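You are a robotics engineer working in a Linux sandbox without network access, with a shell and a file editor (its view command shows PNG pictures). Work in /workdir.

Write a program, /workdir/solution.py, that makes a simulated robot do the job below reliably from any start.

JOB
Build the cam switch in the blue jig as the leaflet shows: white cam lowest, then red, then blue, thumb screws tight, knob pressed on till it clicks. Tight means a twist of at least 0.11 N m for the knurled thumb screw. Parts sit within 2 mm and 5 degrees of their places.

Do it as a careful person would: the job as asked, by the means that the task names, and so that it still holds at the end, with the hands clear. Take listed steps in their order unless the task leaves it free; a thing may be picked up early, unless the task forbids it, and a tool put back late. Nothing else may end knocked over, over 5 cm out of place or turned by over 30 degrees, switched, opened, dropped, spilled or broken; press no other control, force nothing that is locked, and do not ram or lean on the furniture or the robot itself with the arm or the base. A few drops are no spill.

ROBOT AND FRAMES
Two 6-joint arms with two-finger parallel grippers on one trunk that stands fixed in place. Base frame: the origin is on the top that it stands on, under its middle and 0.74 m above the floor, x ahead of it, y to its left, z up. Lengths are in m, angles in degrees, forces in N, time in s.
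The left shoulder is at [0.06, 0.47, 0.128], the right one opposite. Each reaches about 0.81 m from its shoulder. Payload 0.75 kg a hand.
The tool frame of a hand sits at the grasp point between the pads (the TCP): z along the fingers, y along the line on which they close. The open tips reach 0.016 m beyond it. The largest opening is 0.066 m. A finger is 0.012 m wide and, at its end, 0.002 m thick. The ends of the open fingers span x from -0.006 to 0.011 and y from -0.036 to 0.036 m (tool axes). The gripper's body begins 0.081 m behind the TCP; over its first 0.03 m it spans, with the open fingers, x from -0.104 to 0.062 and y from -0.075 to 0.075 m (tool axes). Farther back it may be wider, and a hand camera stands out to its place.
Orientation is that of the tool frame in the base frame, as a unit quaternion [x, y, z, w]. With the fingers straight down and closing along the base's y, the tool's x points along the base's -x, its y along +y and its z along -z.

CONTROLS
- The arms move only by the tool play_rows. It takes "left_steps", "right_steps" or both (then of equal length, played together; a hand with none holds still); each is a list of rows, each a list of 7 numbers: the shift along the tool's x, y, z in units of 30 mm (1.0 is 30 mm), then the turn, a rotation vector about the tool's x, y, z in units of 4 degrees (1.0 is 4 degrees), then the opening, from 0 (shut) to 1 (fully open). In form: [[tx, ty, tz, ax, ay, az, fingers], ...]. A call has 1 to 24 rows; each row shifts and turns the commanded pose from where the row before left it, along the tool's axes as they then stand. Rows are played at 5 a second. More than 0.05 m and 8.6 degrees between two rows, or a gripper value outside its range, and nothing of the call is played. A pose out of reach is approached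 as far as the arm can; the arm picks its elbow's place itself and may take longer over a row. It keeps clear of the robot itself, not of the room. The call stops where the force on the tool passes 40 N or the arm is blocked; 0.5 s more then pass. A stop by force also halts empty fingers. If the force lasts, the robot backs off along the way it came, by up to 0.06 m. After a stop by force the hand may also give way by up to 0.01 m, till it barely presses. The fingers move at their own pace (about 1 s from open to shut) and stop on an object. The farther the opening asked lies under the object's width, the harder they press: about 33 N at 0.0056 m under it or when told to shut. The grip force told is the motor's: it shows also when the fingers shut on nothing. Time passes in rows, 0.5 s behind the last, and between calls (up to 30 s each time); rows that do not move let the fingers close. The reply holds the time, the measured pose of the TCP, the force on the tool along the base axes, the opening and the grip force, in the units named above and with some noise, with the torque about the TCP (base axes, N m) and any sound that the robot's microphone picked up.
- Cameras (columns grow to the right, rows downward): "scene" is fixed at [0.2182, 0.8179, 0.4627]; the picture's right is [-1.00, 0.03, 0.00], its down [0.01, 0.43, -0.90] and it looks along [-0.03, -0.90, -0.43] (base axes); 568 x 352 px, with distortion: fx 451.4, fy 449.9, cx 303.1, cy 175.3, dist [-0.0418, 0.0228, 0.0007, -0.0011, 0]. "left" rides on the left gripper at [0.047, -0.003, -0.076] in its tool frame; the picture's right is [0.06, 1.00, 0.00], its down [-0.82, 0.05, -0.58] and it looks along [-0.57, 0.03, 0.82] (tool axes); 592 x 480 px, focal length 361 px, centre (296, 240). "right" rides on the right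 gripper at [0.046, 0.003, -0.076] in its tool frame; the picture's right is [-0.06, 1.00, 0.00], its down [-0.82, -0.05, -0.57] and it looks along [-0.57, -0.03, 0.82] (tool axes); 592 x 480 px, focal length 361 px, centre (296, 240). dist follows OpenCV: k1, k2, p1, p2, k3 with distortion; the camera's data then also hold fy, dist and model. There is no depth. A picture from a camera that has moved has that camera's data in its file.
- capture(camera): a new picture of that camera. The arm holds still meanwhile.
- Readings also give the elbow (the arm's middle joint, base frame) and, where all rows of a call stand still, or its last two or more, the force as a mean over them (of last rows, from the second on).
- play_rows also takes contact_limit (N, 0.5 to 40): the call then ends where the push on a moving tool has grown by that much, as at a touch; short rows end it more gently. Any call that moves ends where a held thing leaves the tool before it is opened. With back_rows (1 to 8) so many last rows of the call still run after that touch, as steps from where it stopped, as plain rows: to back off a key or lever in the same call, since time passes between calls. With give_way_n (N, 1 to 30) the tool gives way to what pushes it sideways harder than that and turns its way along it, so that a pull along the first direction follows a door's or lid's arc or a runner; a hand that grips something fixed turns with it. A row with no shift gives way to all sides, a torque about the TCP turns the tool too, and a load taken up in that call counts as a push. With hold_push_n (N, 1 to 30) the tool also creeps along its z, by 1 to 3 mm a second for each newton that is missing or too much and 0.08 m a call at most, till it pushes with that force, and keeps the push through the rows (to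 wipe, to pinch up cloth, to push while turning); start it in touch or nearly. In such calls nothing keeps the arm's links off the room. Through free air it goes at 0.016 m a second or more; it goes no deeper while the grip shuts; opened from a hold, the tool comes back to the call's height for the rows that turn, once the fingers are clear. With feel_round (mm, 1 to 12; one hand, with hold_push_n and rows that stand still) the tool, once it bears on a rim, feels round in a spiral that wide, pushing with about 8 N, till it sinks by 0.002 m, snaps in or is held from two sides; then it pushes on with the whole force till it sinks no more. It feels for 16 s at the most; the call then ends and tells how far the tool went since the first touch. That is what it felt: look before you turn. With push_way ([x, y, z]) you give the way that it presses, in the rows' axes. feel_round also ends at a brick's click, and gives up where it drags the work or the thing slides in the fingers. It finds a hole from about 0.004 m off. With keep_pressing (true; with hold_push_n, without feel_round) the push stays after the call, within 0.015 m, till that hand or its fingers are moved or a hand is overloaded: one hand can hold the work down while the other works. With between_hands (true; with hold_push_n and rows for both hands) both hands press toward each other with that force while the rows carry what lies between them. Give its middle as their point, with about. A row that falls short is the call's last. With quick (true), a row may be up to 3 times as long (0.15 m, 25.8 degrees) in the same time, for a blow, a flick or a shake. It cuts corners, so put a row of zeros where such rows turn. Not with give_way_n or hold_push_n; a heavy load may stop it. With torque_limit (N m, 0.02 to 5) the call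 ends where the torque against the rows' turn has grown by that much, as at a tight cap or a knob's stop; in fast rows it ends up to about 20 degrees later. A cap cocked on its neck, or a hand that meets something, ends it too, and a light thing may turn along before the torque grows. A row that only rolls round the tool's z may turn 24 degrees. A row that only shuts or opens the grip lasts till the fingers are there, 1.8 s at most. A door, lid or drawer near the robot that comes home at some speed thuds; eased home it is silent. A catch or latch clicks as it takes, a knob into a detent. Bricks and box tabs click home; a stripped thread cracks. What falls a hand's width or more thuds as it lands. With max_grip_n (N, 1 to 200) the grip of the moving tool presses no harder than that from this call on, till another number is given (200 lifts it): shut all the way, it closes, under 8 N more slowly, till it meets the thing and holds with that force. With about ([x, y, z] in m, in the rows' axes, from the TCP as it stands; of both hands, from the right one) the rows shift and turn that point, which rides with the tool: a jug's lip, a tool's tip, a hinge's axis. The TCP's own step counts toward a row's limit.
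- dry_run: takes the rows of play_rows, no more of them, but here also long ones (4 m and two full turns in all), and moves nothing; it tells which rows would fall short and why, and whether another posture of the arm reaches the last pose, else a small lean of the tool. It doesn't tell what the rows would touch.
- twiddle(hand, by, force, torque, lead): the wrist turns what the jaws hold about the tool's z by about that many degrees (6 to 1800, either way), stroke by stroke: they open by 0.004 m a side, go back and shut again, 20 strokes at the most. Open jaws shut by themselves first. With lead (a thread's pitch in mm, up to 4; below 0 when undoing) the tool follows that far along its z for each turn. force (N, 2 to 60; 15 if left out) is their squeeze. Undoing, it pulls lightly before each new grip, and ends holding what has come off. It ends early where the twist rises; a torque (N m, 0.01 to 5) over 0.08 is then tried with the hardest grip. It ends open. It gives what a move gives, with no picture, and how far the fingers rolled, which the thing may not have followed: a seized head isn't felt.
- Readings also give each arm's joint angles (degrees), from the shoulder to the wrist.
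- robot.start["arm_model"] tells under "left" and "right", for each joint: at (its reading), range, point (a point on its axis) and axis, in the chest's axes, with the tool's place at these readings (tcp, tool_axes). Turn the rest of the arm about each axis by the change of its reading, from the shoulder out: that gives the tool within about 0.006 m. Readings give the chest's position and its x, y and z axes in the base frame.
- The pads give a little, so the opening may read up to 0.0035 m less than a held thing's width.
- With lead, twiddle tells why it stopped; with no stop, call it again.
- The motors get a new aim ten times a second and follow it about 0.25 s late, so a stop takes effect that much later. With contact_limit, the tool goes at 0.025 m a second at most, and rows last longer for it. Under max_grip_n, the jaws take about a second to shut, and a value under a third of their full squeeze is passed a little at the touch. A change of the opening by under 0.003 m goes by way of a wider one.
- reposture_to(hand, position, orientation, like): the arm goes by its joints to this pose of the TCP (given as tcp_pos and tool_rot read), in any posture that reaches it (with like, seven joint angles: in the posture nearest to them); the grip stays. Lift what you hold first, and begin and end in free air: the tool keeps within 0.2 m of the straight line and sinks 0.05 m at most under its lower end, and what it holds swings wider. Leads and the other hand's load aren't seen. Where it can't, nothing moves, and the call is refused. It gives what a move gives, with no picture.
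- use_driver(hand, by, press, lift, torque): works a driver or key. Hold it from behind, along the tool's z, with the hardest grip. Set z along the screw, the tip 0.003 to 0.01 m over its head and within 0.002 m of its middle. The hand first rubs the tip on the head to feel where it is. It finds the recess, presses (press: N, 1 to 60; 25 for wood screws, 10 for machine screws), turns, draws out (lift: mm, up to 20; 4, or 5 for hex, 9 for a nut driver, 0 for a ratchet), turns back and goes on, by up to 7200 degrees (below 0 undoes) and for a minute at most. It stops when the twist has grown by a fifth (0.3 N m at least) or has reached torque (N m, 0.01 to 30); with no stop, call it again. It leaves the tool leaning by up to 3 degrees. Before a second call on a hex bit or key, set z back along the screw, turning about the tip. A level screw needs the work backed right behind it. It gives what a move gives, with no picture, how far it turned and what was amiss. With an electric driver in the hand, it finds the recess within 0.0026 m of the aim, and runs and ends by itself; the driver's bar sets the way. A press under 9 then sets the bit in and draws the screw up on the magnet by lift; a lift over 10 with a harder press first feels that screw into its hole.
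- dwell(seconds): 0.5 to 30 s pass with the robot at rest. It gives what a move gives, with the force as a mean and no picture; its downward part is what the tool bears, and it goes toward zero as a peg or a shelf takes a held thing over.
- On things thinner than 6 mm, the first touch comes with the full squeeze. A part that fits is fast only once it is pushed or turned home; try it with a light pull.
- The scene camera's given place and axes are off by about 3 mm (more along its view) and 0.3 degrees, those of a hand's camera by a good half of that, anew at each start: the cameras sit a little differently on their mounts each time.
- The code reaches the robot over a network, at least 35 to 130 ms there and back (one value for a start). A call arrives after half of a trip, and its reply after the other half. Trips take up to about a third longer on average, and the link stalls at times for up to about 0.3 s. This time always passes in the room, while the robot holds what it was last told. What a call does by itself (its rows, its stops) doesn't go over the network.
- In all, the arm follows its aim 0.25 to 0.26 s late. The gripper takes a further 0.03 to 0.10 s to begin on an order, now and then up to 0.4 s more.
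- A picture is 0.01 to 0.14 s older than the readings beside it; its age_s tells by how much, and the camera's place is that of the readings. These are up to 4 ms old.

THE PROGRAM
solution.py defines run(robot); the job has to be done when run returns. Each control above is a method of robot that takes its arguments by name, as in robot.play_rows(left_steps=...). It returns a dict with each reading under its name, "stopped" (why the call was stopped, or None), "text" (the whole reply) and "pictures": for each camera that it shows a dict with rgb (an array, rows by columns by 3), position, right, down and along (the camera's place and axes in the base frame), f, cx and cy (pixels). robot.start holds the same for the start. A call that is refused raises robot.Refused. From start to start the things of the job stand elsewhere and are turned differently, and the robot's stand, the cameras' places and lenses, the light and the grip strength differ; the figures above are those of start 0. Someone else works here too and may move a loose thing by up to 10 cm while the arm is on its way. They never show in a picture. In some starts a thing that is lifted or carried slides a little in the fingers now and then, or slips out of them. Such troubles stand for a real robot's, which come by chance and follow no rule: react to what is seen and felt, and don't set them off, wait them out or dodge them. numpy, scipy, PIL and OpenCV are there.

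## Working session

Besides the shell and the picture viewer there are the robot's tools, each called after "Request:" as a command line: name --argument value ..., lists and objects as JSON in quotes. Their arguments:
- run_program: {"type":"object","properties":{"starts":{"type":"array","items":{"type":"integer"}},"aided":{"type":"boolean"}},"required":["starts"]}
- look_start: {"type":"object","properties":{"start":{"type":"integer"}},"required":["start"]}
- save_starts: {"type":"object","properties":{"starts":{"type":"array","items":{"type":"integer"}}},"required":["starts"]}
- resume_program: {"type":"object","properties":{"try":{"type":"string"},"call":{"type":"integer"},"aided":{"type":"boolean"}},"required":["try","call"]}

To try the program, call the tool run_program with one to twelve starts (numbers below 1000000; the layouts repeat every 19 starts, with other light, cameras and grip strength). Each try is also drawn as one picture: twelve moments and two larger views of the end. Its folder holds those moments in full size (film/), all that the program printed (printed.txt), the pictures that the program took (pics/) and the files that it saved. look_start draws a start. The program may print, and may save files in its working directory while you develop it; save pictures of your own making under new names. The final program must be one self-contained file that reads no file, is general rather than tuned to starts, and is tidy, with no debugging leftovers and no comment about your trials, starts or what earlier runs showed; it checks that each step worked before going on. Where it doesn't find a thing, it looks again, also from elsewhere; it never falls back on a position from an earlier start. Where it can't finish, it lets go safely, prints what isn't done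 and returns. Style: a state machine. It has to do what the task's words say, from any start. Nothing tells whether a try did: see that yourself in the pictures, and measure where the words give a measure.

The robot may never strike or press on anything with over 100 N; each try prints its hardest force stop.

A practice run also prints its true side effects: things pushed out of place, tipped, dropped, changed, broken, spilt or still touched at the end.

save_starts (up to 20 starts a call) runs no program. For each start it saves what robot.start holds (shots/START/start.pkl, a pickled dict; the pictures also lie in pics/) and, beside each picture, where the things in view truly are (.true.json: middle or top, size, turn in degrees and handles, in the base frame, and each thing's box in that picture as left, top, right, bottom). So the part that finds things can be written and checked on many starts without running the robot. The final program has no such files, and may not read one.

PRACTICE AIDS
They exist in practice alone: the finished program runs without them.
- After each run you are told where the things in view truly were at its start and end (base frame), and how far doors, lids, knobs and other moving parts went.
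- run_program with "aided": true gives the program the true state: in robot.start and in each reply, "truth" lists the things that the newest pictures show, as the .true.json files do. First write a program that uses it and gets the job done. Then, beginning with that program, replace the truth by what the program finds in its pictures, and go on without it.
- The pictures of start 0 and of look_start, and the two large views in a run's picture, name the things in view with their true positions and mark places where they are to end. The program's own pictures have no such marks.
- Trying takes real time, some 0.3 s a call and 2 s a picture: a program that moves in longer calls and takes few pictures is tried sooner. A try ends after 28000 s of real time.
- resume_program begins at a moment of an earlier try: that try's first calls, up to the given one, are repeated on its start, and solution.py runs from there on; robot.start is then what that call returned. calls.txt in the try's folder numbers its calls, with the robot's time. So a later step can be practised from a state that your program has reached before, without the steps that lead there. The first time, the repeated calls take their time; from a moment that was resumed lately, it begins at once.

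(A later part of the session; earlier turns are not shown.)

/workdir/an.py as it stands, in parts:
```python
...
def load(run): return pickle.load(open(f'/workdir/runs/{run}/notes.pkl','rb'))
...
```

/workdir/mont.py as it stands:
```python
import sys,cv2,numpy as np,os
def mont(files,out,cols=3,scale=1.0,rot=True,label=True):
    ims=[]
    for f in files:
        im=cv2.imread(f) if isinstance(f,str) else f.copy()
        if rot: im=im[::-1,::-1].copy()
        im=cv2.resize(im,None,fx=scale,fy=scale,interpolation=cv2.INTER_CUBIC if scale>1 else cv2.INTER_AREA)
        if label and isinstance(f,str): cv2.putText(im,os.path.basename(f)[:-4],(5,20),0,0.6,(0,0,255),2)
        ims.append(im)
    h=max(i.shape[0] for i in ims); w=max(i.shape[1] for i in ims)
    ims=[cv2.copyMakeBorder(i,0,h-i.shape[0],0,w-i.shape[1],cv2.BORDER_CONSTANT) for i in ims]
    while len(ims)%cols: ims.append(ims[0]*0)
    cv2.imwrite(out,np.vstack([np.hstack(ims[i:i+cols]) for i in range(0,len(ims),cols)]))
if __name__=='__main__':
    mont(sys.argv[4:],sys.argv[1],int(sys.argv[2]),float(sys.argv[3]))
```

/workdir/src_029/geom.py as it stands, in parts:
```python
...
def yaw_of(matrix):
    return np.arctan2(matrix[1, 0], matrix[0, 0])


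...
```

View /workdir/v/a.png

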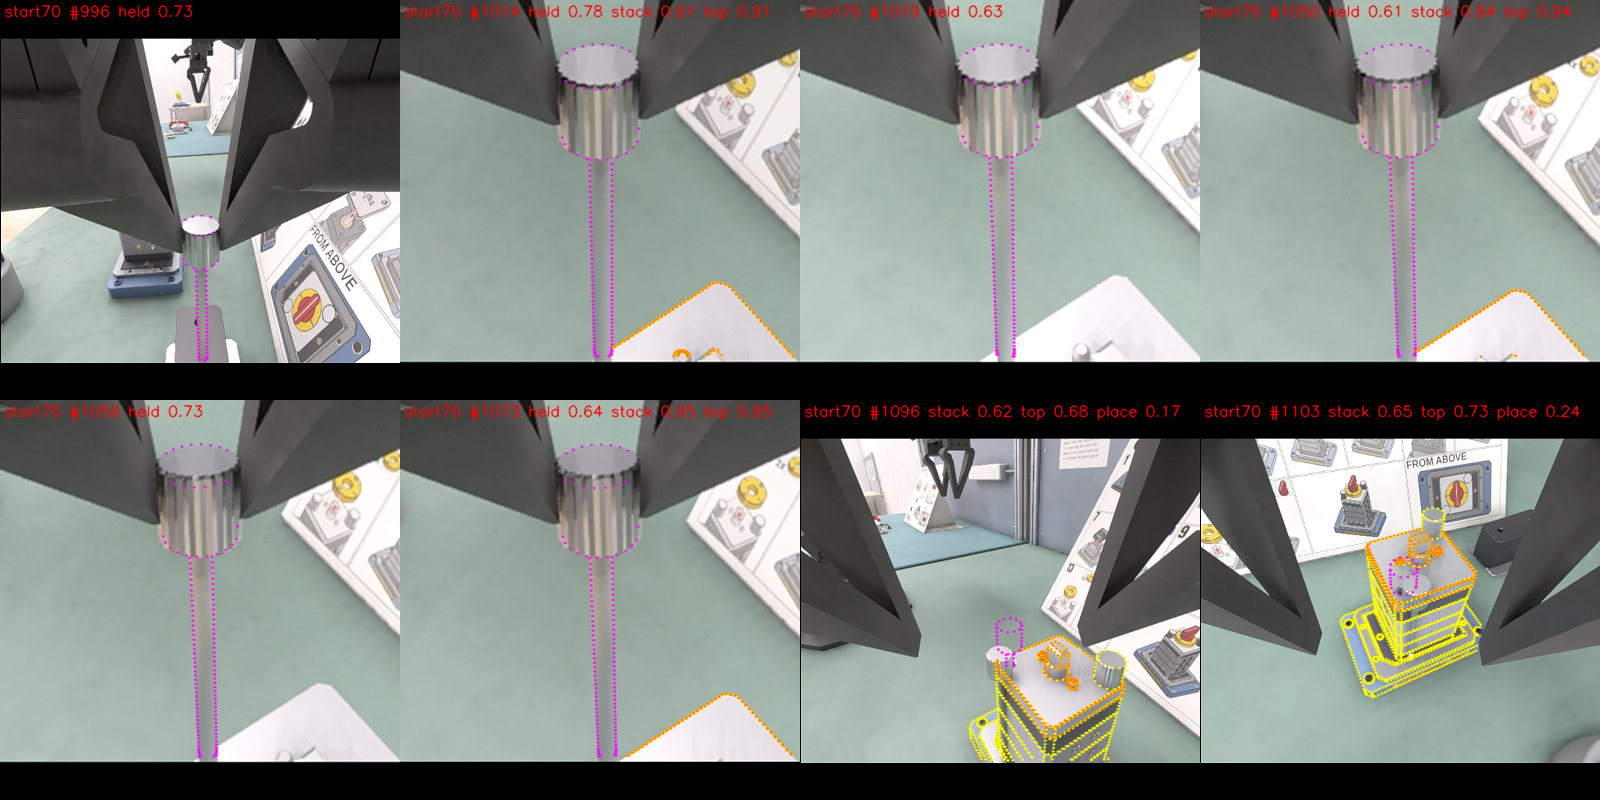

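```bash
cd /workdir && export OMP_NUM_THREADS=1 && grep -n "screw" src/parts.py src/room.py | cut -c1-220; sed -n '1322,1338p' runs/030_start70/calls.txt | cut -c1-200; cat > _a.py <<'E'
from an import *
for run in sorted(os.listdir('runs')):
    if run[:3] not in ('023','024','025','026','027','030') or not os.path.exists(f'runs/{run}/notes.pkl'): continue
    N,C=load(run); out=[]
    for k in (16,17):
        P=[n for n in N if n[1]==k and n[3]=='plan']
        ins=[n for n in N if n[1]==k and n[3]=='inserted']
        if P: out.append(f"{[round(np.degrees(np.arcsin(p[8][2,0]))) for p in P]} ins{len(ins)}")
    if any('ins1' not in o for o in out) or any('30' in o for o in out): print(run,int(run[9:])%19,out)
E
python _a.py
```

```text
src/parts.py:9:    """A square layer of the switch with its two screw holes."""
src/parts.py:70:    'screw': [Block(oval(2.3), [(0, 0), (86, 0)]), mark(oval(2.35), 14), Block(oval(7.6), [(86, 0), (101.8, 0)])],
src/parts.py:71:    'screw head': [Block(oval(7.5), [(86.4, 0), (101.6, 0)])],
src/room.py:17:    'screw': [Grip(heading, 15.6, 90, 0, 0, 0) for heading in range(0, 180, 30)],
src/room.py:19:ROUND = ('white cam', 'red cam', 'blue cam', 'star wheel', 'dial ring', 'screw')
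src/room.py:65:        if grip.width < 30 and name != 'screw':
src/room.py:85:    hopeless = place is None or name == 'screw' and tip_of(lay) > 10 or tip_of(place) > max(33, tip_of(lay) - 60)
src/room.py:90:    """Ways to take a part that lies toppled or askew. Only a screw goes straight to its seat: it cannot be stood up."""
src/room.py:94:    closings = [(0, place[:3, :3] @ (np.cos(heading), np.sin(heading), 0)) for heading in headings if name != 'screw']
src/room.py:108:        if name == 'screw' and not skew and tilt < 0 and tool[2, 2] < -0.68:
src/room.py:111:            cost += 8 * (tilt < -20) + 20 * (name == 'screw') + tip_of(resting(name, tool, place)) / 2
src/room.py:153:    if name == 'screw':
1322 1713.4 s play_rows
1323 1713.4 s capture
1324 1718.8 s dry_run
1325 1722.0 s play_rows
1326 1722.8 s reposture_to
1327 1722.8 s dry_run
1328 1723.8 s play_rows
1329 1724.9 s play_rows
1330 1725.7 s reposture_to
1331 1725.8 s dry_run
1332 1729.7 s play_rows
1333 1729.8 s dry_run
1334 1733.2 s play_rows
1335 1734.0 s reposture_to
1336 1734.0 s dry_run
1337 1735.0 s play_rows
1338 1736.1 s play_rows
023_start47 9 ['[0] ins1', '[-8] ins2']
027_start37 18 ['[0] ins1', '[0, 43, 43, 45] ins5']
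027_start51 13 ['[-8] ins1', '[-30, -75, -66, 72] ins0']
030_start70 13 ['[-8] ins1', '[-30, 38, 38] ins4']
030_start81 5 ['[0] ins1', '[0] ins2']
```

```bash
cd /workdir && cat src/room.py; cat src/devtools.py
```

```text
# ---------------------------------------------------------------- room for the hand

Grip = namedtuple('Grip', 'heading width tips leeway skew cost')
Hold = namedtuple('Hold', 'cost width span taking keeping makeshift')
TANG = [Grip(0, 7, 16.5, 4, 13, 0), Grip(90, 12, 16.5, 3, 0, 6)]
GRIPS = {
    'foot': [Grip(0, 58, 9, 10, 0, 0), Grip(90, 58, 9.5, 10, 0, 4)],
    'deck': [Grip(0, 58, 6, 10, 0, 0), Grip(90, 58, 6, 10, 0, 4)],
    'housing': [Grip(0, 58, 4, 10, 0, 0), Grip(90, 58, 4, 10, 0, 4)],
    'plate': [Grip(0, 58, 2.5, 10, 0, 0), Grip(90, 58, 2.5, 10, 0, 4)],
    'bridge': [Grip(0, 24, 6, 3.5, 0, 0), Grip(90, 10, 6, 9, 28, 4)],
    'white cam': TANG, 'red cam': TANG, 'blue cam': TANG,
    'star wheel': [Grip(0, 7, 31, 4, 13, 0), Grip(90, 12, 31, 3, 0, 6)],
    'dial ring': [Grip(heading, 41, 2.5, 0, 0, 0) for heading in range(0, 180, 15)],
    'knob': [Grip(90, 12.4, 14.5, 9, 25, 0), Grip(0, 40, 14.5, 0, 0, 8)],
    'screw': [Grip(heading, 15.6, 90, 0, 0, 0) for heading in range(0, 180, 30)],
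}
ROUND = ('white cam', 'red cam', 'blue cam', 'star wheel', 'dial ring', 'screw')
PAD_MIDDLE = 3.0


@lru_cache(maxsize=64)
def hand_points(opening):
    """Points on the outside of the fingers, the gripper's body and its cameras, in the tool's frame."""
    points, levels = [], (-60, -35, TIP)
    for z in np.linspace(TIP, -76, 20):
        x0, x1, y0, y1 = (np.interp(z, levels, ends) for ends in ((-30, -20, -3), (28, 20, 9), (4, 4, 0), (24, 22, 2)))
        points += [(x, s * (opening / 2 + y), z) for x in np.linspace(x0, x1, 4) for y in (y0, y1) for s in SIDES]
    for x0, x1, half, z in ((-25, 24, 76, -81), (30, 62, 10, -75), (-109, -60, 22, -93), (-109, -60, 22, -137)):
        points += [(x, y, z) for x in np.linspace(x0, x1, 6) for y in np.linspace(-half, half, half // 5 + 1)]
    return np.array(points)


def holding_at(point, heading, tilt, lean=0):
    """The tool's pose with the ends of its pads at a point."""
    tool = nudged(hanging(point, np.radians(heading)), [0, 0, 0, np.radians(lean), 0, 0])
    return nudged(tool, [0, 0, 0, 0, np.radians(tilt), 0]) @ pose((-PAD_MIDDLE, 0, 4 - TIP))


def pad_point(grip, heading, offset, tilt):
    """Where the pads' ends are when the fingertips reach down as far as the grip asks."""
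    height = grip.tips + 4 * np.cos(np.radians(tilt)) + max(0.0, 6 * abs(np.sin(np.radians(tilt))) - 1.2)
    return carry(upright((0, 0, 0), np.radians(heading)), (-offset, 0, height))


def span_of(name, tool):
    """How wide a part is between the fingers."""
    x, y, z = carry(inverse(tool), SHAPES[name].points).T
    return 2 * np.abs(y[(z < TIP + 1) & (np.abs(x - PAD_MIDDLE) < 7 + 0.3 * (TIP - z))]).max(initial=0)


@lru_cache(maxsize=None)
def holds_for(name):
    """Ways to hold a part. A skew one squares it as the fingers shut; a makeshift one only serves to move it."""
    holds = []
    for grip, flip in product(GRIPS[name], (0, 180)):
        heading, offsets = grip.heading + flip, sorted({0, grip.leeway, -grip.leeway})
        ways = [(offset, 0, 8 * bool(offset)) for offset in offsets]
        ways += [(0, side * grip.skew * share, 8 + 10 * share) for side in SIDES for share in (0.5, 1) if grip.skew * share > 10]
        for (offset, skew, cost), tilt in product(ways, (0, 8, -8, 15, -15, 30, -30, -45)[:7 if name in LARGE else 8]):
            point = pad_point(grip, heading, offset, tilt)
            holds.append(Hold(grip.cost + cost + abs(tilt) / 2, grip.width, grip.width + abs(skew) / 5,
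                              holding_at(point, heading + skew, tilt), holding_at(point, heading, tilt), False))
        if grip.width < 30 and name != 'screw':
            skews = np.linspace(-1, 1, 5) * (grip.skew + 15)
            for offset, skew, tilt, lean in product(offsets, skews, range(-42, 31, 7), (0, 8, -8, 15, -15)):
                tool = holding_at(pad_point(grip, heading, offset, tilt), heading + skew, tilt, lean)
                cost = 40 + 2 * bool(offset) + 4 * abs(skew) / skews[-1] + abs(tilt) / 10 + abs(lean) / 4
                holds.append(Hold(cost, grip.width, span_of(name, tool), tool, tool, True))
    return holds


def over_table(tool, opening):
    """The hand's room over the table; its far parts need more, since the wrist may be some degrees off."""
    points = hand_points(round(opening))
    return (carry(tool, points)[:, 2] - 0.12 * np.hypot(points[:, 0] - PAD_MIDDLE, points[:, 2] - TIP)).min()


def resting(name, tool, lay):
    """How a part held by this tool is set down: as nearly upright as the hand's room allows, else as it lay."""
    back = turn_between(tool[:3, 2], -Z)
    places = (lying(name, rotation_of(share * back)) for share in np.linspace(0, 1, 61))
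    place = next((place for place in places if over_table(place @ tool, 40) > 0), None)
    hopeless = place is None or name == 'screw' and tip_of(lay) > 10 or tip_of(place) > max(33, tip_of(lay) - 60)
    return lying(name, lay[:3, :3]) if hopeless else place


def rescue_holds(name, place):
    """Ways to take a part that lies toppled or askew. Only a screw goes straight to its seat: it cannot be stood up."""
    shape, axis, holds = SHAPES[name], place[:3, 2], []
    place = max(place, shape.grounded(place), key=lambda lifted: lifted[2, 3])
    headings = np.radians(range(0, 180, 30 if name in ROUND else 90))
    closings = [(0, place[:3, :3] @ (np.cos(heading), np.sin(heading), 0)) for heading in headings if name != 'screw']
    closings += [(0 if name in ROUND else 10, unit(np.cross(Z, axis)))] * (tip_of(place) > 10)
    closings += [(15, unit(axis * (1, 1, 0)))] * (50 < tip_of(place) < 130)
    skews = (0,) if name in LARGE else (0, 15, -15)
    for (cost, closing), flip, skew, tilt in product(closings, SIDES, skews, (0, 15, -15, 25, 35, -30, -42, -48)):
        lean, point = -math.degrees(math.asin(flip * closing[2])), carry(place, CORES[name] * Z)
        reach = 4 * np.cos(np.radians(tilt)) + 6 * abs(np.sin(np.radians(tilt)))
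        point[2] = max(point[2], carry(place, shape.corners)[:, 2].min() + reach + 1.5)
        pick = holding_at(point, math.degrees(math.atan2(-flip * closing[0], flip * closing[1])) + skew, tilt, lean)
        tool = inverse(place) @ pick
        span = 2 * np.abs(carry(inverse(tool), shape.corners)[:, 1]).max()
        if abs(lean) > 22 or span > 62 or over_table(pick, min(span + 12, FULL_OPENING)) < 0:
            continue
        cost += abs(skew) / 2 + abs(lean) / 2 + abs(tilt) / 10 - 100
        if name == 'screw' and not skew and tilt < 0 and tool[2, 2] < -0.68:
            holds.append(Hold(cost, GRIPS[name][0].width, span, tool, tool, False))
        else:
            cost += 8 * (tilt < -20) + 20 * (name == 'screw') + tip_of(resting(name, tool, place)) / 2
            holds.append(Hold(cost, span, span, tool, tool, True))
    return holds


class Obstacle:
    """An upright box, with rounded corners, from the table up."""

    def __init__(self, place, half, top, corner=0.0):
        self.back, self.half, self.top, self.corner = inverse(levelled(place)), np.array(half), top, corner

    def beside(self, points):
        out = np.abs(carry(self.back, points)[..., :2]) - self.half + self.corner
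        return np.linalg.norm(np.maximum(out, 0), axis=-1) + np.minimum(out.max(-1), 0) - self.corner

    def distance(self, points):
        side, over = self.beside(points), points[..., 2] - self.top
        return (np.hypot(np.maximum(side, 0), np.maximum(over, 0)) + np.minimum(np.maximum(side, over), 0)).min(-1)

    def rise(self, points, margin):
        """How far the points must be raised to pass over it."""
        return float(np.max(self.top + margin - points[self.beside(points) < margin, 2], initial=-1e3))


class Pole:
    """The mast's pole, which leans back."""
    FOOT, AXIS, RADIUS = np.array([32.5, 0, 0]), unit(np.array([-0.35, 0, 1])), 19

    def distance(self, points):
        return np.linalg.norm(np.cross(points - self.FOOT, self.AXIS), axis=-1).min(-1) - self.RADIUS


def obstacles_of(name, place, closely=False):
    """The room that a thing takes, roughly or block by block."""
    shape = SHAPES[name]
    if closely or tip_of(place) > 10:
        blocks = [carry(place, block.rings.reshape(-1, 3)) for block in shape.blocks]
        boxes = [cv2.minAreaRect(points[:, :2].astype(np.float32)) for points in blocks]
        return [Obstacle(upright((*middle, 0), np.radians(turn)), np.array(size) / 2, points[:, 2].max(), 2)
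                for points, (middle, size, turn) in zip(blocks, boxes)]
    if name == 'holder':
        return [Obstacle(place, shape.high[:2], 2.5, 3), Obstacle(place, (40.1, 17.9), 45, 4)]
    if name == 'screw':
        return [Obstacle(place @ pose((0, 0, 94)), (8, 8), place[2, 3] + 102, 8)]
    if name in ROUND:
        radius = shape.high[:2].max()
        return [Obstacle(place, (radius, radius), place[2, 3] + shape.high[2], radius)]
    return [Obstacle(place, shape.high[:2], place[2, 3] + shape.high[2], 5 if name == 'jig' else 2)]


class Ground:
    """Where the pictures showed bare table; whatever covers the rest, such as the leaflet, is given room."""
    CELL, CORNER = 5.0, np.array([-350.0, -700.0])

    def __init__(self):
        self.grid = np.stack(np.meshgrid(np.arange(200), np.arange(280)), -1) * self.CELL + self.CORNER
        self.green, self.covered = np.zeros((2, 280, 200), bool)
        self.depth = np.zeros((280, 200), np.float32)

    def add(self, view, taken):
        seen = carry(inverse(view.camera()), np.dstack([self.grid, np.zeros((280, 200))]))
        pixels = view.project(seen)
        shown = view.shows(pixels) & (seen[..., 2] > 20)
        table, known = (view.sample(mask.astype(np.uint8), pixels) > 0 for mask in (view.colours['table'], taken))
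        self.green |= shown & table
        self.covered |= shown & ~table & ~known
        strange = cv2.morphologyEx((self.covered & ~self.green).astype(np.uint8), cv2.MORPH_OPEN, np.ones((15, 15)))
        self.depth = cv2.distanceTransform(cv2.dilate(strange, np.ones((5, 5))), cv2.DIST_L2, 3) * self.CELL

    def around(self, point, reach):
        """The cells that are at most so many cells from a point."""
        column, row = np.clip(np.round((point[:2] - self.CORNER) / self.CELL).astype(int), reach, (199, 279))
        return np.s_[row - reach:row + reach + 1, column - reach:column + reach + 1]

    def is_bare(self, point):
        return self.green[self.around(point, 8)].mean() > 0.95

    def is_covered(self, point):
        return (self.covered & ~self.green)[self.around(point, 5)].mean() > 0.4

    def intrusion(self, points):
        """How far points reach over covered table, allowing for a stand that leans back."""
        cells = np.clip(np.round((points[..., :2] - self.CORNER) / self.CELL).astype(int), 0, (199, 279))
        return (self.depth[cells[..., 1], cells[..., 0]] - 0.25 * points[..., 2]).max(-1, initial=0)


BODY = [Pole()] + [Obstacle(pose((x, y, 0)), (radius, radius), top, radius) for x, y, radius, top in (
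    (0, 0, 52, 52), (0, 0, 31, 98), (60, 470, 70, 200), (60, -470, 70, 200))]
TABLE = Obstacle(np.eye(4), (2000, 2000), 0)
OPEN_HAND = hand_points(FULL_OPENING)


def clearance(points, obstacles):
    return np.min([obstacle.distance(points) for obstacle in obstacles], 0, initial=999)


def detour(poses, ground, margin):
    """The poses shifted sideways, so that on the way the hand keeps off the robot's body and the covered table."""
    way = (poses[-1] - poses[0])[:3, 3] * (1, 1, 0)
    offsets = np.arange(-9, 10)
    shifts = np.outer(12 * offsets, np.cross(Z, unit(way)) if np.linalg.norm(way) > 30 else X)
    hands = np.array([carry(place, OPEN_HAND[::3]) for place in poses[1:]])[:, None] + shifts[:, None]
    costs = np.maximum(0, margin - clearance(hands, BODY)) + 2 * ground.intrusion(hands) + 0.1 * np.abs(offsets)
    total, sources = np.where(offsets == 0, 0, np.inf), []
    for row in costs:
        options = total + 3 * (offsets[:, None] - offsets) ** 2
        sources.append(options.argmin(1))
        total = options.min(1) + row
    chosen = [len(offsets) // 2]
    for source in sources[::-1]:
        chosen.insert(0, source[chosen[0]])
    return [pose(shifts[k]) @ place for k, place in zip(chosen, poses)]


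def routes(arm, goal, points, obstacles, ground):
    """Ever wider ways, as joint angles, that take the hand round the mast and over the obstacles to a pose."""
    start, first, last = arm.tool(), arm.joints(), arm.model.joints(goal)
    if last is None:
        return
    way = (goal - start)[:3, 3]
    shares = np.linspace(0, 1, int(max(np.linalg.norm(way) / 23, abs(last[5] - first[5]) / 0.13)) + 3)
    turns = [arm.model.tool(first + (last - first) * share)[:3, :3] for share in shares]
    spokes = [complex(*(end[:2, 3] - arm.model.shoulder[:2])) for end in (start, goal)]
    swing = (abs(spokes[0]) + (abs(spokes[1]) - abs(spokes[0])) * shares) * np.exp(
        1j * (np.angle(spokes[0]) + np.angle(spokes[1] / spokes[0]) * shares))
    track = np.c_[swing.real, swing.imag, start[2, 3] + way[2] * shares] + arm.model.shoulder * (1, 1, 0)
    for margin in (22, 45, 80):
        poses = detour([pose(point, turn) for point, turn in zip(track, turns)], ground, margin)
        heights = np.array([place[2, 3] + max(obstacle.rise(carry(place, points), 16) for obstacle in obstacles + [TABLE])
                            for place in poses])
        heights = np.maximum(heights, min(start[2, 3], goal[2, 3]))
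        heights[[0, -1]] = np.maximum(heights[[0, -1]], (start[2, 3], goal[2, 3]))
        apart = np.linalg.norm([[(a - b)[:2, 3] for a in poses] for b in poses], axis=2)
        heights = (heights - 0.8 * np.maximum(apart - 30, 0)).max(1)
        for place, height in zip(poses, heights):
            place[2, 3] = height
        corner = poses[:1] * 2 * int(heights[0] > start[2, 3] + 8)
        path = [arm.model.joints(place) for place in corner + poses[1:] + poses[-1:] * int(heights[-1] > goal[2, 3] + 8)]
        yield [joints for joints in path if joints is not None] + [last]

import pickle, time, traceback, sys
NOTES=[]; VIEWS=[]; STATE=['',0]; CALLS=[]; SAVED=None
def note(*a): NOTES.append((STATE[0],STATE[1],len(CALLS),*a))
def note_view(arm,view):
    view.number=len(CALLS); note('view',arm.hand,view.joints,view.mount,arm.opening(),arm.model.errors.copy(),view.focal)
def note_fit(view,what,members,fit,blockers,extra):
    nm={id(s):n for n,s in SHAPES.items()}
    note('fit',what,view.number,[(nm.get(id(s)),p) for s,p in members],fit.place,fit.score,fit.count,[(nm.get(id(s)),p) for s,p in blockers],extra)
def note_state(b,state):
    STATE[:]=state.__name__,len(b.bench.built); note('state',b.link.reading['time'],time.process_time())
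    if state.__name__ in ('choose','give_up','finish'):
        note('map',b.bench.jig,[(t.name,t.pose,dict(t.votes)) for t in b.bench.things],list(b.bench.built),[(a.model.errors.copy(),a.lags.copy(),a.mount) for a in b.arms],b.bench.ground.depth.astype(np.float16) if not b.bench.built else None)
    if state.__name__=='choose' and not b.attempts and not b.turnings:
        ms=[a.model for a in b.arms]; g=b.bench.ground
        note('saved',dict(sight=[(ms.index(s[0]),*s[1:]) for s in b.bench.calibration.sightings],jig=b.bench.jig,things=[(t.name,t.pose,dict(t.votes)) for t in b.bench.things],built=list(b.bench.built),
            arms=[(a.model.errors.copy(),a.lags.copy(),a.mount,a.aim,a.sure_of_aim,a.grip) for a in b.arms],ground=(np.packbits(g.green),np.packbits(g.covered))))
def restore(robot,S):
    Arm.measure_mount=lambda s,p:None; pics=robot.start.get('pictures') or {}
    if pics: robot.start['pictures']={h:list(pics.values())[0] for h in ('left','right')}
    b=Builder(robot); B=b.bench; B.calibration.jig=S['jig']; B.built=S['built']
    B.calibration.sightings=[(b.arms[s[0]].model,*s[1:]) for s in S['sight']]
    for n,p,v in S['things']: t=Thing(n,p); t.votes=v; B.things.append(t)
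    for a,s in zip(b.arms,S['arms']): a.model.errors,a.lags,a.mount,a.aim,a.sure_of_aim,a.grip=s
    B.ground.green,B.ground.covered=[np.unpackbits(x).reshape(280,200)>0 for x in S['ground']]
    b.screws=[Screw(p) for n,p in B.built if n=='screw']
    for s in b.screws: s.turned=RUN_DOWN
    b.survey=b.choose; b.run()
def note_plan(b):
    p=b.plan; note('plan',p.cost,p.arm.hand,p.thing.name,p.thing.pose,p.hold.taking,p.hold.width,p.opening,p.seat,p.hold.cost)
class Recorder:
    def __init__(s,robot): s.robot=robot; s.start=robot.start; s.Refused=robot.Refused
    def __getattr__(s,name):
        def call(**k):
            CALLS.append([name,k,None]); r=getattr(s.robot,name)(**k); CALLS[-1][2]={a:b for a,b in r.items() if a not in ('pictures',) and (a!='text' or name not in ('play_rows','capture'))}; return r
        return call
_run=run
def run(robot):
    try: restore(Recorder(robot),SAVED) if SAVED else _run(Recorder(robot))
    except Exception: print(traceback.format_exc()[-350:]); note('error',traceback.format_exc())
    pickle.dump((NOTES,CALLS),open('notes.pkl','wb')); print(STATE)
def note_truth(b):
    if 'truth' in b.link.reading and len(b.screws)==1:
        b.link.call('capture',camera='scene'); note('extra')
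        b.link.call('capture',camera=[a for a in b.arms if a is not b.plan.arm][0].hand); note('extra')
def dev_end(b):
    B=b.bench; out=[]
    for k,s in list(enumerate(STEPS))[len(B.built):]:
        B.built=[(x.name,upright(x.seat)) for x in STEPS[:k]]; c=len(CALLS); t=time.process_time()
        p=b.first_feasible(b.plans(B.named(s.name)))
        if p is None: out.append(f'{s.name}:NONE{[t_.pose[:2,3].round().tolist() for t_ in B.named(s.name)]}/{len(CALLS)-c}')
        else:
            note('feas',k,p.cost,p.arm.hand,p.thing.pose,tuple(p.hold),len(CALLS)-c,time.process_time()-t); B.things.remove(p.thing)
            if p.cost>90 or len(CALLS)-c>30: out.append(f'{s.name}{p.thing.pose[:2,3].round().tolist()}:{p.cost:.0f}/{len(CALLS)-c}')
    print(*out); B.built=[]
    return None
```

```bash
cd /workdir && export OMP_NUM_THREADS=1 && ls runs | grep -E "start(13|32|51|70)$"; cat > _a.py <<'E'
from an import *
for run in ('030_start70','027_start51'):
    N,C=load(run)
    for i,c in enumerate(C):
        r=c[2]
        if r and r.get('stopped') and 'force' in r['stopped']:
            h='left' if 'left hand' in r['stopped'] else 'right'
            pv=[x[2] for x in C[:i] if x[2] and h+'_tcp_pos' in x[2]][-1]
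            st=[n[0] for n in N if n[2]<=i][-1]
            print(run,st,i+1,h,r['stopped'][15:18],r['stopped'].split(' at ')[1][:5],np.array(pv[h+'_tcp_pos'])*1000,'->',np.array(r[h+'_tcp_pos'])*1000,r[h+'_joint angles'],np.array(r[h+'_elbow'])*1000)
    if run=='030_start70':
        print([ (n[5].round(1),n[6].round(1)) for n in N if n[3]=='sink' and n[1]==17 and n[0]=='insert'][-10:])
        m=[n for n in N if n[3]=='map' and n[1]==16][0]
        print(m[4][:3,3],np.degrees(yaw_of(m[4])),[(t[0],t[1][:3,3].round()) for t in m[5]])
E
python _a.py | cut -c1-900
```

```text
009_start13
015_start13
020_start13
021_start13
022_start32
027_start51
030_start70
030_start70 seek 1325 left 14  53 N  [319.8 278.8 138.7] -> [545.  265.4 141. ] [24.6, 39.5, 0.0, 47.1, -4.6, 96.3, -37.9] [275.3 369.4 321.1]
030_start70 seek 1328 left 3 ( 40 N  [545.1 265.6 140.9] -> [543.2 267.3 143.6] [24.5, 39.5, 0.0, 46.6, -4.7, 97.4, -38.2] [272.5 369.2 323.2]
030_start70 seek 1334 left 15  77 N  [288.1 461.4 201.2] -> [504.9 292.  141.2] [23.6, 27.5, 0.0, 67.6, -4.4, 88.2, 25.1] [235.  393.7 365.7]
030_start70 seek 1337 left 2 ( 46 N  [504.9 291.9 140.2] -> [501.4 280.3 142.3] [24.9, 29.1, 0.0, 64.7, -4.0, 91.1, 32.2] [239.7 389.  360.9]
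[(np.float64(108.0), array([172.5,  86.4, 107.1])), (np.float64(103.2), array([171.8,  86.7, 100.9])), (np.float64(98.4), array([171.9,  87.2,  97.3])), (np.float64(88.9), array([170.9,  87.2,  87.3])), (np.float64(79.3), array([169.9,  86.4,  76.8])), (np.float64(69.7), array([169.5,  87.4,  69.1])), (np.float64(60.2), array([169.3,  87.3,  59.9])), (np.float64(50.6), array([168.9,  88.9,  51.2])), (np.float64(41.1), array([168.1,  88. ,  42.4])), (np.float64(31.5), array([167.3,  88.5,  33.3]))]
[195.4  65.4   0. ] -90.16613726026246 [('holder', array([ 254., -100.,    0.])), ('knob', array([ 238., -187.,    0.])), ('dial ring', array([ 170., -221.,    0.])), ('screw', array([254., -76.,   3.])), ('screw', array([ 254., -124.,    3.]))]
027_start51 lift 1221 right 5 ( 63 N  [247.6 -46.4  20.4] -> [247.3 -46.7  21.2] [61.2, 23.4, 0.0, 100.3, 16.1, 46.3, -53.2] [ 144.2 -318.1  379.4]
027_start51 set_down 1225 right 3 ( 50 N  [247.5 -46.6  21.2] -> [247.3 -46.8  21.2] [61.3, 23.6, 0.0, 99.9, 15.7, 46.9, -52.6] [ 145.1 -316.5  380.2]
027_start51 set_down 1229 right 3 ( 58 N  [247.3 -46.8  21.1] -> [247.1 -47.2  21.1] [61.4, 23.9, 0.0, 99.2, 14.8, 48.0, -52.0] [ 142.1 -315.8  380.5]
027_start51 set_down 1233 right 3 ( 57 N  [247.1 -47.2  21. ] -> [246.8 -47.5  20.8] [61.6, 24.3, 0.0, 98.4, 13.9, 49.3, -51.3] [ 145.7 -312.5  376.3]
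027_start51 set_down 1237 right 3 ( 52 N  [246.8 -47.5  20.8] -> [246.6 -47.9  20.6] [61.8, 24.6, 0.0, 97.7, 13.1, 50.3, -50.8] [ 143.8 -312.9  373.9]
027_start51 set_down 1241 right 3 ( 44 N  [246.6 -47.9  20.6] -> [246.6 -48.3  20.4] [61.9, 24.9, 0.0, 97.2, 12.6, 51.1, -50.3] [ 145.8 -310.8  375.8]
027_start51 set_down 1245 right 3 ( 58 N  [246.6 -48.3  20.4] -> [246.6 -48.2  20.5] [62.1, 25.3, 0.0, 96.4, 11.9, 52.3, -48.9] [ 145.3 -310.1  376.4]
027_start51 set_down 1249 right 3 ( 44 N  [246.7 -48.2  20.4] -> [246.7 -48.1  20.4] [62.2, 25.6, 0.0, 95.9, 11.6, 53.0, -48.2] [ 146.1 -308.9  374.7]
027_start51 set_down 1253 right 3 ( 51 N  [246.7 -48.1  20.4] -> [246.7 -48.1  20.3] [62.3, 25.9, 0.0, 95.2, 11.2, 53.9, -47.3] [ 145.4 -306.9  372.7]
027_start51 set_down 1257 right 3 ( 50 N  [246.7 -48.1  20.3] -> [246.6 -48.   20.2] [62.4, 26.4, 0.0, 94.4, 10.7, 55.1, -46.3] [ 146.9 -306.3  368.6]
027_start51 set_down 1261 right 3 ( 53 N  [246.6 -48.   20.2] -> [246.5 -48.   20.2] [62.5, 26.7, 0.0, 93.7, 10.3, 56.1, -45.5] [ 147.4 -300.9  369.7]
027_start51 set_down 1265 right 3 ( 44 N  [246.5 -48.   20.2] -> [246.3 -47.9  20.3] [62.5, 27.0, 0.0, 93.3, 10.3, 56.7, -45.6] [ 146.9 -301.3  367. ]
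027_start51 set_down 1269 right 3 ( 47 N  [246.3 -47.8  20.3] -> [245.8 -47.7  20.7] [62.5, 27.2, 0.0, 92.7, 10.4, 57.5, -45.7] [ 146.  -302.4  370.1]
027_start51 set_down 1273 right 3 ( 44 N  [245.9 -47.7  20.7] -> [245.6 -47.6  20.8] [62.4, 27.3, 0.0, 92.5, 10.7, 57.8, -46.2] [ 148.1 -302.5  367.7]
027_start51 set_down 1277 right 3 ( 46 N  [245.6 -47.6  20.8] -> [245.4 -47.5  20.9] [62.3, 27.4, 0.0, 92.3, 10.9, 58.2, -46.5] [ 146.6 -302.6  368. ]
027_start51 set_down 1281 right 3 ( 44 N  [245.3 -47.5  20.9] -> [244.7 -47.4  21.5] [62.2, 27.7, 0.0, 91.8, 11.2, 59.1, -47.0] [ 149.9 -301.   365.8]
027_start51 set_down 1285 right 3 ( 44 N  [244.7 -47.4  21.5] -> [244.3 -47.3  22.3] [62.1, 28.0, 0.0, 91.2, 11.5, 60.0, -47.6] [ 150.9 -300.3  365.4]
027_start51 set_down 1289 right 3 ( 40 N  [244.3 -47.4  22.2] -> [243.8 -47.3  22.7] [62.0, 28.2, 0.0, 90.7, 11.9, 60.9, -48.3] [ 153.7 -298.   362.8]
027_start51 set_down 1293 right 3 ( 46 N  [243.9 -47.3  22.7] -> [243.4 -47.5  23.2] [61.9, 28.5, 0.0, 90.2, 12.1, 61.7, -48.8] [ 152.4 -297.8  360.9]
027_start51 set_down 1297 right 3 ( 44 N  [243.4 -47.5  23.2] -> [242.8 -47.6  24. ] [61.8, 28.8, 0.0, 89.5, 12.4, 62.8, -49.2] [ 153.  -295.9  362.2]
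027_start51 set_down 1301 right 3 ( 41 N  [242.8 -47.6  24. ] -> [242.7 -47.5  24.7] [61.7, 29.1, 0.0, 88.9, 12.6, 63.8, -49.8] [ 153.8 -295.   359.6]
027_start51 set_down 1305 right 3 ( 44 N  [242.8 -47.5  24.7] -> [242.1 -47.4  25.6] [61.6, 29.4, 0.0, 88.3, 12.9, 64.8, -50.3] [ 156.  -296.   361.5]
027_start51 set_down 1309 right 3 ( 41 N  [242.2 -47.4  25.5] -> [241.8 -47.5  25.8] [61.6, 29.7, 0.0, 87.7, 13.1, 65.7, -50.8] [ 154.7 -292.9  358.4]
027_start51 set_down 1313 right 3 ( 42 N  [241.8 -47.5  25.7] -> [241.5 -47.5  26.9] [61.5, 30.0, 0.0, 87.1, 13.3, 66.7, -51.2] [ 155.8 -293.9  356.3]
027_start51 set_down 1317 right 3 ( 46 N  [241.5 -47.5  26.9] -> [240.4 -47.5  28.2] [61.5, 30.3, 0.0, 86.3, 13.4, 67.9, -52.4] [ 157.6 -293.1  357.6]
027_start51 set_down 1321 right 3 ( 48 N  [240.3 -47.5  28.1] -> [239.5 -47.2  29.1] [61.5, 30.5, 0.0, 85.8, 13.6, 68.7, -53.8] [ 156.6 -287.4  355.7]
027_start51 give_up 1329 right 3 ( 40 N  [228.7 -43.5  31.6] -> [226.6 -42.6  36.2] [62.6, 30.4, 0.0, 84.9, 15.1, 70.9, -53.6] [ 154.6 -290.7  357.9]
```

```bash
cd /workdir && export OMP_NUM_THREADS=1 && for r in 020_start13 021_start13 022_start32 027_start51; do ls runs/$r | tr '\n' ' '; ls runs/$r/pics | wc -l; python an.py $r 17-17 | grep -E "choose.*cost|lift|bring|align|insert|check" | cut -c1-330 | head -12; done
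```

```text
calls.txt film.png notes.pkl.bad printed.txt solution.py 0
calls.txt film.png printed.txt solution.py 0
calls.txt film.png notes.pkl printed.txt solution.py 0
[17 choose t1206 c923] cost 118.5 left screw at [255. -75.] tilt 8 w15.6 o27.6
[17 lift t1241 c941] #943held 0.78/128[-0.5 -0.8  0.4 -0.4  0.3  0.1]
[17 bring t1243 c943] doubt 0.5 0.5 [ 6.2  5.8  3.4  0.  -0.   0. ] #946held 0.50/129[-0.1  0.1 -0.1  0.1  0.   0. ] #946stack 0.59/1369
[17 align t1250 c947] doubt 0.5 0.4 [ 3.1  4.3  2.  -0.  -0.  -0. ] #948held 0.50/128[-0.  -0.1 -0.1 -0.1  0.  -0. ] #948stack 0.56/1253 s1.0@7 s1.0@7 s0.3 doubt 0.5 0.4 [-12.   -2.6  -3.8  -0.1   0.1  -0. ] #950held 0.48/129[-0.  -0.1 -0.1 -0.1  0.  -0. ] #950stack 0.55/1263 s0.5@7 s0.5@7
[17 insert t1252 c950] sink110.2>110.7F1 sink105.4>104.8F4 sink100.6>100.5F5 sink91.0>90.7F3 sink81.5>81.6F5 sink71.9>70.9F5 sink62.3>61.0F5 sink52.8>51.6F4 sink43.2>42.6F6 sink33.7>32.8F6 inserted 5.6 9
[17 check t1464 c1093] #1094stack 0.60/2430 #1094placed 0.65/55[-0.3 -0.8  1.3  0.1 -0.  -0.3]
calls.txt film.png notes.pkl printed.txt solution.py 0
[17 choose t1320 c907] cost 124.2 right screw at [ 253. -123.] tilt 30 w15.6 o27.6
[17 lift t1351 c922] #924held 0.88/111[-11.5   0.4   0.1   0.2   7.8  -0. ]
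[17 bring t1354 c924] DROP screw way [231.5 -52.8 104.2]
[17 choose t1959 c1104] cost 64.9 left screw at [243.  44.] tilt 93 w53.02111782915203 o65.02111782915203
[17 choose t1978 c1112] cost 65.1 left screw at [243.  44.] tilt 108 w53.021117829152054 o65.02111782915205
[17 choose t2451 c1209] cost 69.8 right screw at [243.  43.] tilt 80 w52.97403207344927 o64.97403207344928
[17 lift t2494 c1220] stopped stopped in row 5 (right hand): the force on the tool passed its limit at 63 N (the readings are from after the stop); the commanded pose is now the measured one []
Traceback (most recent call last):
  File "/workdir/an.py", line 51, in <module>
    r=(sys.argv[2] if len(sys.argv)>2 else '0-99').split('-'); timeline(sys.argv[1],int(r[0]),int(r[-1]),'-v' in sys.argv)
                                                               ~~~~~~~~^^^^^^^^^^^^^^^^^^^^^^^^^^^^^^^^^^^^^^^^^^^^^^^^^^^
  File "/workdir/an.py", line 32, in timeline
    N,C=load(run); line=''
        ~~~~^^^^^
  File "/workdir/an.py", line 11, in load
    def load(run): return pickle.load(open(f'/workdir/runs/{run}/notes.pkl','rb'))
                                      ~~~~^^^^^^^^^^^^^^^^^^^^^^^^^^^^^^^^^^^^^^^
FileNotFoundError: [Errno 2] No such file or directory: '/workdir/runs/020_start13/notes.pkl'
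ls: cannot access 'runs/021_start13/pics': No such file or directory
Traceback (most recent call last):
  File "/workdir/an.py", line 51, in <module>
    r=(sys.argv[2] if len(sys.argv)>2 else '0-99').split('-'); timeline(sys.argv[1],int(r[0]),int(r[-1]),'-v' in sys.argv)
                                                               ~~~~~~~~^^^^^^^^^^^^^^^^^^^^^^^^^^^^^^^^^^^^^^^^^^^^^^^^^^^
  File "/workdir/an.py", line 32, in timeline
    N,C=load(run); line=''
        ~~~~^^^^^
  File "/workdir/an.py", line 11, in load
    def load(run): return pickle.load(open(f'/workdir/runs/{run}/notes.pkl','rb'))
                                      ~~~~^^^^^^^^^^^^^^^^^^^^^^^^^^^^^^^^^^^^^^^
FileNotFoundError: [Errno 2] No such file or directory: '/workdir/runs/021_start13/notes.pkl'
ls: cannot access 'runs/022_start32/pics': No such file or directory
ls: cannot access 'runs/027_start51/pics': No such file or directory
```

```bash
cd /workdir && cat src/track.py
```

```text
# ---------------------------------------------------------------- pictures

MARGIN = 80


class Picture:
    """One camera picture; poses given to it are in the camera's frame."""

    def __init__(self, data):
        self.rgb = np.ascontiguousarray(data['rgb'][..., :3])
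        self.tone = cv2.GaussianBlur(self.rgb.astype(np.float32), (0, 0), 0.5)
        self.focal = float(data['f'])
        self.centre = np.array([data['cx'], data['cy']], float) - 0.5
        self.size = np.array(self.rgb.shape[1::-1])
        axes = np.array([data['right'], data['down'], data['along']], float).T
        self.told = pose(1000 * np.array(data['position'], float), Rotation.from_matrix(axes).as_matrix())
        self.free = np.ones(self.rgb.shape[:2], bool)

    def project(self, points):
        return self.centre + self.focal * points[..., :2] / np.maximum(points[..., 2:], 1.0)

    def rays(self, pixels):
        flat = (np.asarray(pixels, float) - self.centre) / self.focal
        return np.concatenate([flat, np.ones(flat.shape[:-1] + (1,))], -1)

    def shows(self, pixels, border=3):
        inside = ((pixels >= border) & (pixels < self.size - border - 1)).all(-1)
        index = np.clip(np.round(pixels), 0, self.size - 1).astype(int)
        return inside & self.free[index[..., 1], index[..., 0]]

    def sample(self, image, pixels):
        grid = np.ascontiguousarray(pixels.reshape(len(pixels), -1, 2), np.float32)
        values = cv2.remap(image, grid, None, cv2.INTER_LINEAR, borderMode=cv2.BORDER_REPLICATE)
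        return values.reshape(pixels.shape[:-1] + image.shape[2:])

    def crossings(self, pixels, normals, reach):
        """Offsets and strengths of the changes of colour along each normal."""
        steps = np.arange(-reach - 1.5, reach + 1.6, 0.5)
        sideways = normals[:, ::-1] * (-1, 1)
        grid = (pixels[:, None, None] + steps[:, None, None] * normals[:, None, None]
                + np.array([-1.2, 0, 1.2])[:, None] * sideways[:, None, None])
        profile = self.sample(self.tone, grid).mean(2)
        slope = np.sqrt(((profile[:, 3:] - profile[:, :-3]) ** 2).mean(2)) / 1.5
        left, middle, right = slope[:, :-2], slope[:, 1:-1], slope[:, 2:]
        gain = 8 / np.sqrt(profile[:, 2:-3].mean(2) + 8)
        peak = (middle >= left) & (middle > right) & (middle * gain > 1.5)
        offsets = steps[1:-4] + 0.75 + 0.25 * (left - right) / np.minimum(left - 2 * middle + right, -1e-6) * peak
        strengths = np.where(peak, middle * gain, 0.0)
        best = np.argsort(-strengths, 1)[:, :4]
        return np.take_along_axis(offsets, best, 1), np.take_along_axis(strengths, best, 1)


def visible_edges(picture, members, place, blockers=()):
    """Points, tangents and weights of the edges in view of a group of (shape, pose in the group)."""
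    found = []
    placed = [(shape, place @ own) for shape, own in members]
    for (shape, own), (_, seen) in zip(members, placed):
        index = shape.facing(inverse(seen)[:3, 3])
        points = carry(seen, shape.points[index])
        keep = picture.shows(picture.project(points)) & (points[:, 2] > 10)
        index, points = index[keep], points[keep]
        for other, there in placed + list(blockers):
            if there is not seen and len(index):
                back = inverse(there)
                keep = ~other.hides(carry(back, points), back[:3, 3])
                index, points = index[keep], points[keep]
        found.append(np.c_[carry(own, shape.points[index]), shape.tangents[index] @ own[:3, :3].T,
                           shape.weights[index]])
    found = np.vstack(found)
    return found[:, :3], found[:, 3:6], found[:, 6]


def edge_normals(picture, place, points, tangents):
    pixels = picture.project(carry(place, points))
    along = picture.project(carry(place, points + 0.1 * tangents)) - pixels
    return pixels, unit(along)[:, ::-1] * (-1, 1)


def edge_jacobian(picture, place, points, normals):
    """How far each edge point moves along its normal for a nudge of the pose."""
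    seen = carry(place, points)
    depth = seen[:, 2:]
    pull = np.c_[normals, -(normals * seen[:, :2]).sum(1, keepdims=True) / depth] * picture.focal / depth
    pull = pull @ place[:3, :3]
    return np.c_[pull, np.cross(points, pull)]


class Fit:
    """A pose found in a picture, how sure it is, and the share of the expected edges that were there."""

    def __init__(self, place, information, score, count):
        self.place, self.information, self.score, self.count = place, information, score, count


def fit_edges(picture, members, guess, spread, blockers=(), reaches=(8, 4, 2), start=None):
    """Moves a guessed pose till the group's edges lie on the picture's; spread is how far it may be off."""
    prior = np.diag(1 / np.square(spread)) if np.ndim(spread) == 1 else spread
    place, information, score = guess if start is None else start, prior, 0.0
    for stage, reach in enumerate(reaches):
        if stage in (0, len(reaches) - 1):
            points, tangents, weights = visible_edges(picture, members, place, blockers)
        if len(points) < 8:
            return Fit(place, prior, 0.0, 0)
        pixels, normals = edge_normals(picture, place, points, tangents)
        offsets, strengths = picture.crossings(pixels, normals, reach)
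        clear = strengths / (strengths + 6)
        for width in np.geomspace(reach / 1.5, max(0.5, reach / 4), 5):
            moved = ((picture.project(carry(place, points)) - pixels) * normals).sum(1)
            misses = offsets - moved[:, None]
            liking = clear * np.exp(-0.5 * (misses / width) ** 2)
            total = liking.sum(1)
            miss = (liking * misses).sum(1) / (total + 1e-9)
            trust = weights * total / (total + 0.15) / max(1.0, width) ** 2
            jacobian = edge_jacobian(picture, place, points, normals)
            information = jacobian.T @ (jacobian * trust[:, None]) + prior
            place = nudged(place, np.linalg.solve(information, jacobian.T @ (trust * miss) - prior @ gap(guess, place)))
        hit = (np.minimum(1, strengths / 5) * np.exp(-0.5 * (misses / 0.8) ** 2)).max(1)
        score = float(hit @ weights / weights.sum())
    return Fit(place, information, score, float(weights.sum()))


def best_of(fits):
    return max(fits, key=lambda fit: fit.score)


def polished(picture, members, guess, spread, fit, blockers=()):
    """Tries to better a fit from poses tipped a little each way."""
    for _ in range(3):
        better = best_of(fit_edges(picture, members, guess, spread, blockers, (8, 4, 2), nudged(fit.place, [0, 0, 0, a, b, 0]))
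                         for a, b in ((0, 0), (0.06, 0), (-0.06, 0), (0, 0.06), (0, -0.06)))
        if better.score < fit.score + 0.01:
            break
        fit = better
    return fit


@lru_cache(maxsize=1)
def slopes_of(picture):
    """For eight directions, how sharply the colour changes along it, near each pixel."""
    dx = cv2.Sobel(picture.tone, cv2.CV_32F, 1, 0, scale=1 / 8)
    dy = cv2.Sobel(picture.tone, cv2.CV_32F, 0, 1, scale=1 / 8)
    xx, xy, yy = (dx * dx).mean(2), (dx * dy).mean(2), (dy * dy).mean(2)
    size, direction = np.sqrt(xx + yy), 0.5 * np.arctan2(2 * xy, xx - yy)
    size = np.clip((size * 8 / np.sqrt(picture.tone.mean(2) + 8) - 1) / 5, 0, 1) * picture.free
    layers = [np.square(np.square(np.square(np.cos(direction - k * np.pi / 8)))) * size for k in range(8)]
    layers = [cv2.GaussianBlur(cv2.dilate(layer.astype(np.float32), np.ones((3, 3))), (0, 0), 0.8) for layer in layers]
    return np.pad(layers, ((0, 0), (MARGIN, MARGIN), (MARGIN, MARGIN)))


def slide(picture, members, place, radius, blockers=(), bonus=0):
    """The best shift of a group's edges across the picture: its score and the pose turned about the camera."""
    points, tangents, weights = visible_edges(picture, members, place, blockers)
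    if len(points) < 8:
        return 0.0, place
    some = slice(None, None, max(1, len(points) // 150))
    pixels, normals = edge_normals(picture, place, points[some], tangents[some])
    bins = np.round(np.arctan2(normals[:, 1], normals[:, 0]) * 8 / np.pi).astype(int) % 8
    slopes, radius = slopes_of(picture), min(radius, MARGIN)
    votes = np.full((2 * radius + 1, 2 * radius + 1), bonus * weights[some].sum(), np.float32)
    for (u, v), k, weight in zip(np.round(pixels).astype(int) + MARGIN - radius, bins, weights[some]):
        votes += weight * slopes[k, v:v + 2 * radius + 1, u:u + 2 * radius + 1]
    shift = np.array(np.unravel_index(votes.argmax(), votes.shape))[::-1] - radius
    before, after = unit(picture.rays([pixels.mean(0), pixels.mean(0) + shift]))
    return votes.max() / weights[some].sum(), pose(rotation=rotation_of(np.cross(before, after))) @ place
```

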